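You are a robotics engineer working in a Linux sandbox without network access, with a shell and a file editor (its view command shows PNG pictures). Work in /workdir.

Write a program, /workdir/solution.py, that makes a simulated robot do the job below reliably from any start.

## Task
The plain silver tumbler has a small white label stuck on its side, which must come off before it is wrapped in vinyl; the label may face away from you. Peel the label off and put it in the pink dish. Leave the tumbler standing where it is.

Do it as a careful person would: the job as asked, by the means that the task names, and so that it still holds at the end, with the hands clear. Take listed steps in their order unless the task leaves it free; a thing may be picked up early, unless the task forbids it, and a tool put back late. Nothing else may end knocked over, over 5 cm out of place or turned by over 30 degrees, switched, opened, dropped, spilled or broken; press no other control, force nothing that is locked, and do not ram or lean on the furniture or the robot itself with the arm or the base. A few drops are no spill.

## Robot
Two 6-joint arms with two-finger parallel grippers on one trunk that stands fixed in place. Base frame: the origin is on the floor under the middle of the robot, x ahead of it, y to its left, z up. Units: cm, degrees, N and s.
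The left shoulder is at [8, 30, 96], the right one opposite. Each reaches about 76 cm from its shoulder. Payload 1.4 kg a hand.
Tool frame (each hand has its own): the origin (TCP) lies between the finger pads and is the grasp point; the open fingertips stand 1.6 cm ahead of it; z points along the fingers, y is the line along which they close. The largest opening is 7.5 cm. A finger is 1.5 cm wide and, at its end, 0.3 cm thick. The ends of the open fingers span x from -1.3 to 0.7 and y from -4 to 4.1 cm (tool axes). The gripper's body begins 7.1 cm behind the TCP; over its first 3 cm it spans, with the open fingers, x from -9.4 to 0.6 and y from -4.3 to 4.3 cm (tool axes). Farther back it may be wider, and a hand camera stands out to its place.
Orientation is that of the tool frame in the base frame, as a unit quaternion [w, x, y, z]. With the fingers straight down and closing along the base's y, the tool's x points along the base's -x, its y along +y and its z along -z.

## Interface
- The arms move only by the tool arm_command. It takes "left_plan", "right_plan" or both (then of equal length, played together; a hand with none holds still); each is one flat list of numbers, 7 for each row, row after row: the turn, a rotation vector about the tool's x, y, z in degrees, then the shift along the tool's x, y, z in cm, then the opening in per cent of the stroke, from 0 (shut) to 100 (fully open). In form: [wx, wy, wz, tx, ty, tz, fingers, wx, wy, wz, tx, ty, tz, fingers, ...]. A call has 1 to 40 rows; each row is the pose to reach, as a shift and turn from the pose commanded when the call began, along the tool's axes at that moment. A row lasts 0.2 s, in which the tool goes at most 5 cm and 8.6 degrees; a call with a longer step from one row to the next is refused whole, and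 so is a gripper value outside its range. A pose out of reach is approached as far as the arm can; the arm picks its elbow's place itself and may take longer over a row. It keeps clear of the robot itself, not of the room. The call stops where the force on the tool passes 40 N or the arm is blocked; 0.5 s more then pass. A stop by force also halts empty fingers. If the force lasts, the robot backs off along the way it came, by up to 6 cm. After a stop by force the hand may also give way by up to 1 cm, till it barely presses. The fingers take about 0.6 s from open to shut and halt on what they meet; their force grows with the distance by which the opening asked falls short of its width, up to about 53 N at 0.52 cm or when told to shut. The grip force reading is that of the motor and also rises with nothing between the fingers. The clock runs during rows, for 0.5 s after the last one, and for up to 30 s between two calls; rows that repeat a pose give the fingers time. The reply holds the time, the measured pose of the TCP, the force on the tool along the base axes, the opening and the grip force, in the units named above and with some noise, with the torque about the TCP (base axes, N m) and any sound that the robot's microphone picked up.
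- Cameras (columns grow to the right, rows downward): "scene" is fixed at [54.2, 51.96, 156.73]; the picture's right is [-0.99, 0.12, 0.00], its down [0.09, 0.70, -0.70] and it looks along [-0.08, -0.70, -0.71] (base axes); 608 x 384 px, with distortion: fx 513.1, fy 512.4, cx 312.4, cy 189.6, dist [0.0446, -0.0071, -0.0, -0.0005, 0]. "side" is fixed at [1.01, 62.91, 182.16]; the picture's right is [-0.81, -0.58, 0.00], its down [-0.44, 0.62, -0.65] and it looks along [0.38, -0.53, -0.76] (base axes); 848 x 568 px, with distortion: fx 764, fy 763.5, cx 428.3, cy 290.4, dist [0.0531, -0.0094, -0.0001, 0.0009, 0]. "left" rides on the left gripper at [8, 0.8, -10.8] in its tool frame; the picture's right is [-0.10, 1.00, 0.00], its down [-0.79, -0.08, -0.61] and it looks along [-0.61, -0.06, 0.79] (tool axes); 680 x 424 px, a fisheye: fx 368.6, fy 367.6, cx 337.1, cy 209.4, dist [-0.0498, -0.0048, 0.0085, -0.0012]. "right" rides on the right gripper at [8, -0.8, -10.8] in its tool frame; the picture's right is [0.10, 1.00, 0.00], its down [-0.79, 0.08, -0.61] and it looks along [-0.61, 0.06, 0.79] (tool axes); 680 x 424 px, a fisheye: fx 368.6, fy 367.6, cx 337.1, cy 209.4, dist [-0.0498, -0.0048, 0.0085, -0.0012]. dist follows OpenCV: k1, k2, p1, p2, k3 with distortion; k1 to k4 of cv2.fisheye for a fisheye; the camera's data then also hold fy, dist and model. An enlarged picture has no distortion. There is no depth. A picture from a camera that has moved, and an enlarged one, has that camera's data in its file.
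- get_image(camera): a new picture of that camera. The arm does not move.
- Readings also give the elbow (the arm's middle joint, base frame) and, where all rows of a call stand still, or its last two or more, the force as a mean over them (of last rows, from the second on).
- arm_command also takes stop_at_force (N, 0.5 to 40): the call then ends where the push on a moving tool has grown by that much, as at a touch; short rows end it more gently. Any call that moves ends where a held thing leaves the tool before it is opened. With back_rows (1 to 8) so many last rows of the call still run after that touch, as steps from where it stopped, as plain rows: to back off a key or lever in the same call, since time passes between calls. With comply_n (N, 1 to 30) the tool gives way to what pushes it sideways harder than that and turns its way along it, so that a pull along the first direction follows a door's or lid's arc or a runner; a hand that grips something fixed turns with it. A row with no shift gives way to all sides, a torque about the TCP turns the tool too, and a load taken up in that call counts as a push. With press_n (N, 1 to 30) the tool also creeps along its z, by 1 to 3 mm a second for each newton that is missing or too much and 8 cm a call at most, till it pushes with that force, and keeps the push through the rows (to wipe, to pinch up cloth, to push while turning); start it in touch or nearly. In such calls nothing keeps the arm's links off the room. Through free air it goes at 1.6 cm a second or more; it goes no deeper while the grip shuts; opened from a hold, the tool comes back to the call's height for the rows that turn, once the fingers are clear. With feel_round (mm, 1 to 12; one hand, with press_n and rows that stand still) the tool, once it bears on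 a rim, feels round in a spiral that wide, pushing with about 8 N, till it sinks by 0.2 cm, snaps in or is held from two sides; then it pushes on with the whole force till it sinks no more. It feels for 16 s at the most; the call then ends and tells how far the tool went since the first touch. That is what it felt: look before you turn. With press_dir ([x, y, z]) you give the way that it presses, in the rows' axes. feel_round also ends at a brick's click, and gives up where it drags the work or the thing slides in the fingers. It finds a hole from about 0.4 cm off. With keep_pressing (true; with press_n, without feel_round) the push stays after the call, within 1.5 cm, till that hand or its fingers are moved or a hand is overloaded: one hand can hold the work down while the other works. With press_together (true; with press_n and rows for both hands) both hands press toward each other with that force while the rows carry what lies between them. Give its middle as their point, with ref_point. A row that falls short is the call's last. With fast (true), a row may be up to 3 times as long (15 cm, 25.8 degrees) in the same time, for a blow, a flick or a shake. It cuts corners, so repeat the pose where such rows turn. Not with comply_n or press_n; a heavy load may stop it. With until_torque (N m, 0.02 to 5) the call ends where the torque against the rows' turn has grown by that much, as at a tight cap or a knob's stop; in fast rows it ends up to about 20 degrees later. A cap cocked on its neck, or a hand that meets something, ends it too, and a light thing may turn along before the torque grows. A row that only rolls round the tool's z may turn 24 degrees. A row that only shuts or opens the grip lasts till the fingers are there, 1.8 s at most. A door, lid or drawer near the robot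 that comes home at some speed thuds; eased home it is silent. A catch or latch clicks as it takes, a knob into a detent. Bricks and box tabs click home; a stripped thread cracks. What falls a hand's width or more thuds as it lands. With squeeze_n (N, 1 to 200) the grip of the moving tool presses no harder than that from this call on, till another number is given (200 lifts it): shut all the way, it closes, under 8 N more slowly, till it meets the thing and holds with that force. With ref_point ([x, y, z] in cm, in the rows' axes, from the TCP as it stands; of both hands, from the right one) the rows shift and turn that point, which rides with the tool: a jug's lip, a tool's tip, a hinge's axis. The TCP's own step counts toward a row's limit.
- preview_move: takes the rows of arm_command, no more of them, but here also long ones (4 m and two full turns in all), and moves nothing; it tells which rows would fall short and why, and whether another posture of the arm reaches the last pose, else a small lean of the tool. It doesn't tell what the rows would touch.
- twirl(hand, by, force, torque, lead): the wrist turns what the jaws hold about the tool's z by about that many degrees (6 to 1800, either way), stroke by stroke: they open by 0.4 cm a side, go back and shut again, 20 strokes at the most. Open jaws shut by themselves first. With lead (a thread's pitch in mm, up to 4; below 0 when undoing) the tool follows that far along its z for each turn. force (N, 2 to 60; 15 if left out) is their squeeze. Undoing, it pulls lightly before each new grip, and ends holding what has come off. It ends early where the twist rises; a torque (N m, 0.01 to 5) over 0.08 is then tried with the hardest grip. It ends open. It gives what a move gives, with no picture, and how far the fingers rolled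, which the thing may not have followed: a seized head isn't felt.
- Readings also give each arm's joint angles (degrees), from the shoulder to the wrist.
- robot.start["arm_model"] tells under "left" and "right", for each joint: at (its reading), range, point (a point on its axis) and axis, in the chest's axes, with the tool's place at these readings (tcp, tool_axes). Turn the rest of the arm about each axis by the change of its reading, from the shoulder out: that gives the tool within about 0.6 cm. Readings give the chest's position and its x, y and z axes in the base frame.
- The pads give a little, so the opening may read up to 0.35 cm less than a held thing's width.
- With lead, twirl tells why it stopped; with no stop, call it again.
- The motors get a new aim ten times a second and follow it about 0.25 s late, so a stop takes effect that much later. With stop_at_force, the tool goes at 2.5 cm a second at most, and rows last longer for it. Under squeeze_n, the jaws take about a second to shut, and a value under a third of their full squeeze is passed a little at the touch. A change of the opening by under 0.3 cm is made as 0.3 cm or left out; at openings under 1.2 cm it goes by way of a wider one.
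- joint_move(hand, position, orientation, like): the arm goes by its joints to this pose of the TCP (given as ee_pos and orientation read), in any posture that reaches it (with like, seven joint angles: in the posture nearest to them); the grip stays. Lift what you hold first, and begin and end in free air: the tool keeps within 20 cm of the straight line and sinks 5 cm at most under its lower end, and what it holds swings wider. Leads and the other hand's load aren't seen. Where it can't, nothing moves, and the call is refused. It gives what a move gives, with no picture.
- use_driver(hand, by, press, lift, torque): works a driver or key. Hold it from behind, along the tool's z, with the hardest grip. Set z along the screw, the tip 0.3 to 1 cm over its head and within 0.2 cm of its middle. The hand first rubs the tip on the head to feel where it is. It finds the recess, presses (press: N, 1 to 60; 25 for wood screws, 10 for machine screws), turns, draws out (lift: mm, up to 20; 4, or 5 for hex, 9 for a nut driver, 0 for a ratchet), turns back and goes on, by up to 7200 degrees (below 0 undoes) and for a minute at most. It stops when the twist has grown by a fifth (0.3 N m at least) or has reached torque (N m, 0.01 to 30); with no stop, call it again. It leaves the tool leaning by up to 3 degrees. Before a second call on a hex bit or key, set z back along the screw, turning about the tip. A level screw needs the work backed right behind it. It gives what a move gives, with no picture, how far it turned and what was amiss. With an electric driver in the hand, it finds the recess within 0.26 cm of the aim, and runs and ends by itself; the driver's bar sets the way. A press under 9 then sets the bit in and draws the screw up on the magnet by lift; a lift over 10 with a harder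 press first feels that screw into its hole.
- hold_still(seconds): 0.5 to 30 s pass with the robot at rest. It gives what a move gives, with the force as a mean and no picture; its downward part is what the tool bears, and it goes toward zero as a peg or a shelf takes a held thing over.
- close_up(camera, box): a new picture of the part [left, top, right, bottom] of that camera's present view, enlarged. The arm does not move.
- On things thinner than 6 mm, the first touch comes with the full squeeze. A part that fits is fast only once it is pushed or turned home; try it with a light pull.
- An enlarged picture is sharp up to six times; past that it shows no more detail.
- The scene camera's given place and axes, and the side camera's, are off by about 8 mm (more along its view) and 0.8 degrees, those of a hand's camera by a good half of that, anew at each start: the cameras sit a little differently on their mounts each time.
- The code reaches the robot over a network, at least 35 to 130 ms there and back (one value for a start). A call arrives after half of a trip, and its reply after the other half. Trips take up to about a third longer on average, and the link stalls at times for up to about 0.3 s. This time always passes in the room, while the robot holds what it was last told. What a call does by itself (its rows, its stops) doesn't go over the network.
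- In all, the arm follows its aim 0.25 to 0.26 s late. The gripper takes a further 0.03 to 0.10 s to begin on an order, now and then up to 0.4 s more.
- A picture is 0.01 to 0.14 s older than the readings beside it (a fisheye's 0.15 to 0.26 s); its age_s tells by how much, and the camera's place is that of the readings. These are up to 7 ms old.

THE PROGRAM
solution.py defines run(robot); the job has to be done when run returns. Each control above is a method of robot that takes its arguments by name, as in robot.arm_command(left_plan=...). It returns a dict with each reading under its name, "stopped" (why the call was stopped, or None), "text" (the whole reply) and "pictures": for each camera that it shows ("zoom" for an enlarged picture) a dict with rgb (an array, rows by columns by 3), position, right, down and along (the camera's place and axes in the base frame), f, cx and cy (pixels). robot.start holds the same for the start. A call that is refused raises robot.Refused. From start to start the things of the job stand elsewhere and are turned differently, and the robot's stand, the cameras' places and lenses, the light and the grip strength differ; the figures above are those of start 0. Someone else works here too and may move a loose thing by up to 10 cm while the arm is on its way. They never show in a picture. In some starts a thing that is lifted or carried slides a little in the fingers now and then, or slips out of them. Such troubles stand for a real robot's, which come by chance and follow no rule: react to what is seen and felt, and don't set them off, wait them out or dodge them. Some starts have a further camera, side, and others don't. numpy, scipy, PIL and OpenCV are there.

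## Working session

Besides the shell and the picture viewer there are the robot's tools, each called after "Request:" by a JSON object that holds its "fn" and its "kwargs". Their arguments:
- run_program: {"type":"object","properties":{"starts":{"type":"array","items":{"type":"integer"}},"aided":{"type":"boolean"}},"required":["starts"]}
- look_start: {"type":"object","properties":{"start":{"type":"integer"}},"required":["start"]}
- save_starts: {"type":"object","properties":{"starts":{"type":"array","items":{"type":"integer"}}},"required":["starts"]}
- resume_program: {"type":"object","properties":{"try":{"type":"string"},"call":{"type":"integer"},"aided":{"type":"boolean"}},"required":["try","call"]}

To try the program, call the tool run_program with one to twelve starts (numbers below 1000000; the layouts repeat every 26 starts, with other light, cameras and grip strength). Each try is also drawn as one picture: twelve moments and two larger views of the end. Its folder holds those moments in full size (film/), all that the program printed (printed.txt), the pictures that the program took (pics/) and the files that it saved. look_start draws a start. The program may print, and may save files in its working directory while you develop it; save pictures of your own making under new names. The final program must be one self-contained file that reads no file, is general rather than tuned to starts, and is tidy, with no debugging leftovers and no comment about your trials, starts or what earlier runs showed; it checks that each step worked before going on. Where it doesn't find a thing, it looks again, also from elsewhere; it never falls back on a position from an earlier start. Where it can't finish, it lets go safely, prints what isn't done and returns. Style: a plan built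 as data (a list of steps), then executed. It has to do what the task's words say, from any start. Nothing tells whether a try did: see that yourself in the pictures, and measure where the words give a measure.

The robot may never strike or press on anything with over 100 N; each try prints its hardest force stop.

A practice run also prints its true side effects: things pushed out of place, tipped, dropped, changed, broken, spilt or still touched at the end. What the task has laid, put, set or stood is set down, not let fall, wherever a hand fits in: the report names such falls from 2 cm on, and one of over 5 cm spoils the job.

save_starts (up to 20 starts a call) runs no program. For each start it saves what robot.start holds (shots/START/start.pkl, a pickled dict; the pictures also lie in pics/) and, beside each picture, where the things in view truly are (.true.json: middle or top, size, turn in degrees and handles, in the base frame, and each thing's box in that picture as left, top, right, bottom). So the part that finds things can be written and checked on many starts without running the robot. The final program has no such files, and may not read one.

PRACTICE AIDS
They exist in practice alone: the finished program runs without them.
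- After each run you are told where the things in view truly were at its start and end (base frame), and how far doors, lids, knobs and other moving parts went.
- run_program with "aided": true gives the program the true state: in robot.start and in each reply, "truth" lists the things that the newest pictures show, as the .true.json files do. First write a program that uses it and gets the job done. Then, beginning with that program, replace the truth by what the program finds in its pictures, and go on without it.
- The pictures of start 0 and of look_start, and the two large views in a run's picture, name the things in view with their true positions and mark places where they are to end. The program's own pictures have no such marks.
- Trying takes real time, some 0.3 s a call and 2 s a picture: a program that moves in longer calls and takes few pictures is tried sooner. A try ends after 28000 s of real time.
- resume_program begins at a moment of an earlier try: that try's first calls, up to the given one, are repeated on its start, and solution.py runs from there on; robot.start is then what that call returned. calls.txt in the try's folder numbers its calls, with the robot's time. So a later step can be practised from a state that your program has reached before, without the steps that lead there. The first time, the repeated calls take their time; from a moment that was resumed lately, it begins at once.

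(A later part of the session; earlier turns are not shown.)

View /workdir/runs/053_start1087/film.png

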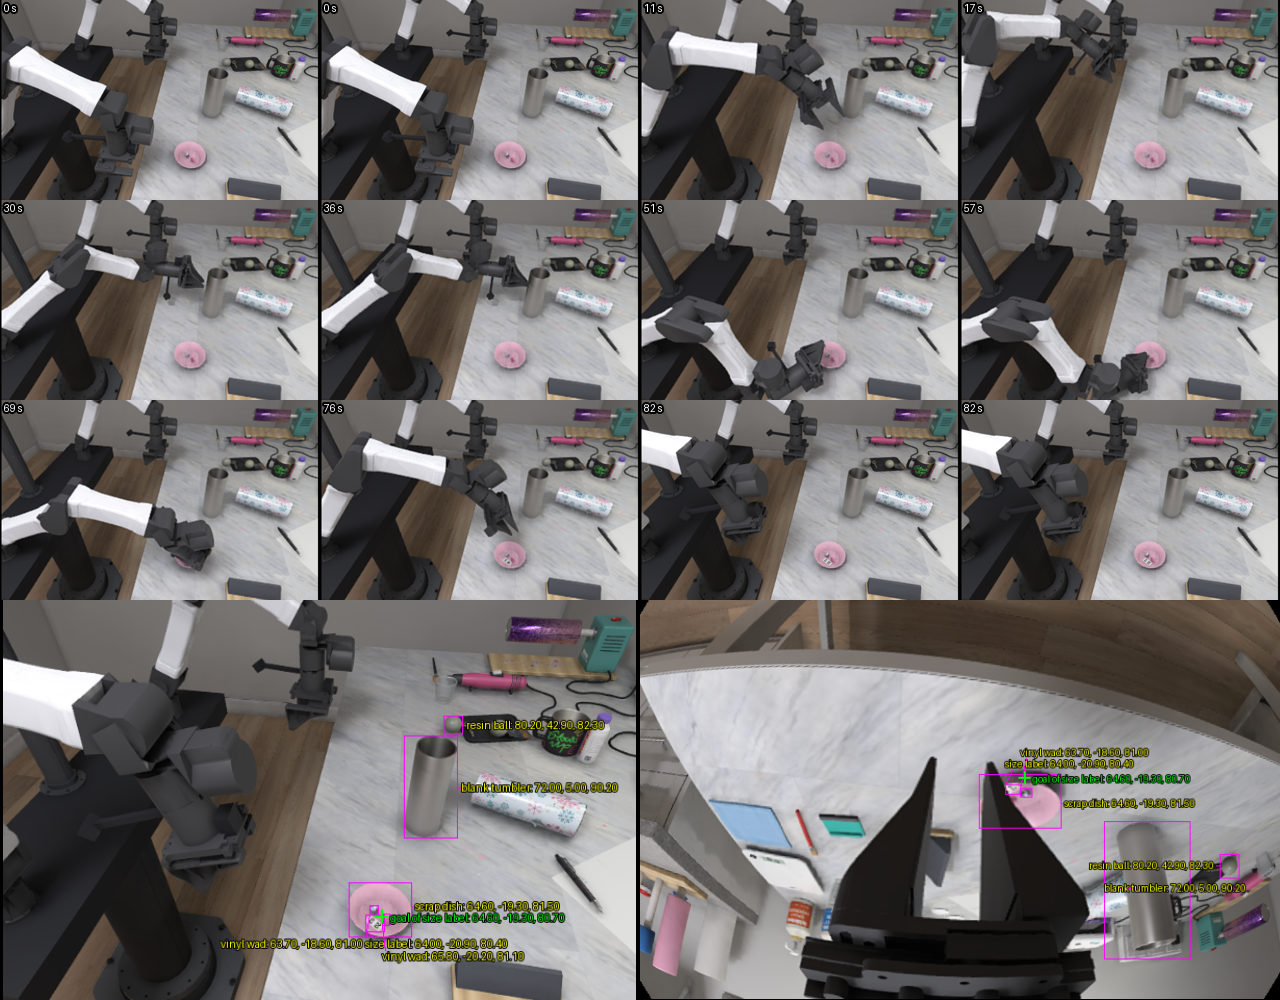

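View /workdir/runs/053_start1088/film.png

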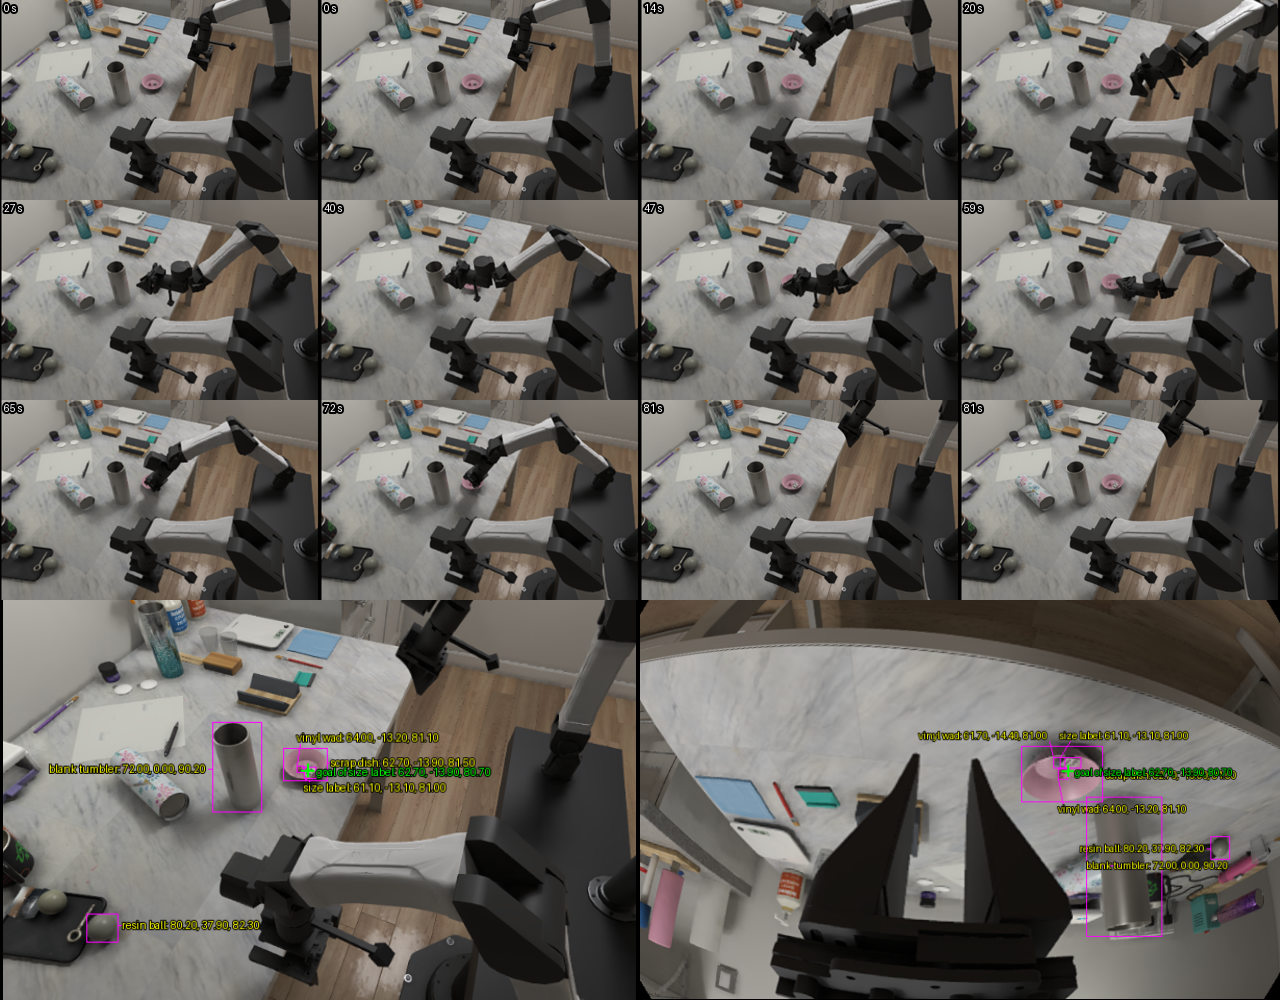

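```bash
cd /workdir && for d in runs/053_start1087 runs/053_start1088; do echo "== $d"; cat $d/printed.txt; tail -20 $d/calls.txt; done
```

```text
== runs/053_start1087
find the tumbler and the dish
look into the dish
find the label, turning the tumbler if it faces away
choose the hand and its way into the dish
set the fingertips beside the label
pinch the label
peel it off
carry it to the dish
set it down in the dish
see that it lies in the dish
take the hand away
see that the tumbler stands
Done: the label lies in the pink dish and the tumbler stands where it was.
28 51.2 s arm_command
29 51.4 s get_image
30 54.4 s arm_command
31 54.5 s get_image
32 56.7 s arm_command
33 58.7 s arm_command
34 58.8 s get_image
35 60.9 s arm_command
36 61.0 s get_image
37 63.0 s arm_command
38 63.1 s get_image
39 64.8 s arm_command
40 66.6 s arm_command
41 69.2 s arm_command
42 76.5 s arm_command
43 76.6 s get_image
44 76.7 s close_up
45 82.2 s arm_command
46 82.2 s get_image
47 82.3 s get_image
== runs/053_start1088
find the tumbler and the dish
look into the dish
find the label, turning the tumbler if it faces away
choose the hand and its way into the dish
set the fingertips beside the label
pinch the label
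peel it off
carry it to the dish
set it down in the dish
see that it lies in the dish
take the hand away
see that the tumbler stands
Done: the label lies in the pink dish and the tumbler stands where it was.
30 53.3 s arm_command
31 53.4 s get_image
32 56.9 s arm_command
33 56.9 s get_image
34 59.2 s arm_command
35 61.2 s arm_command
36 61.3 s get_image
37 63.3 s arm_command
38 63.4 s get_image
39 65.5 s arm_command
40 65.6 s get_image
41 67.0 s arm_command
42 69.4 s arm_command
43 72.0 s arm_command
44 75.0 s arm_command
45 75.0 s get_image
46 75.2 s close_up
47 80.8 s arm_command
48 80.9 s get_image
49 81.0 s get_image
```

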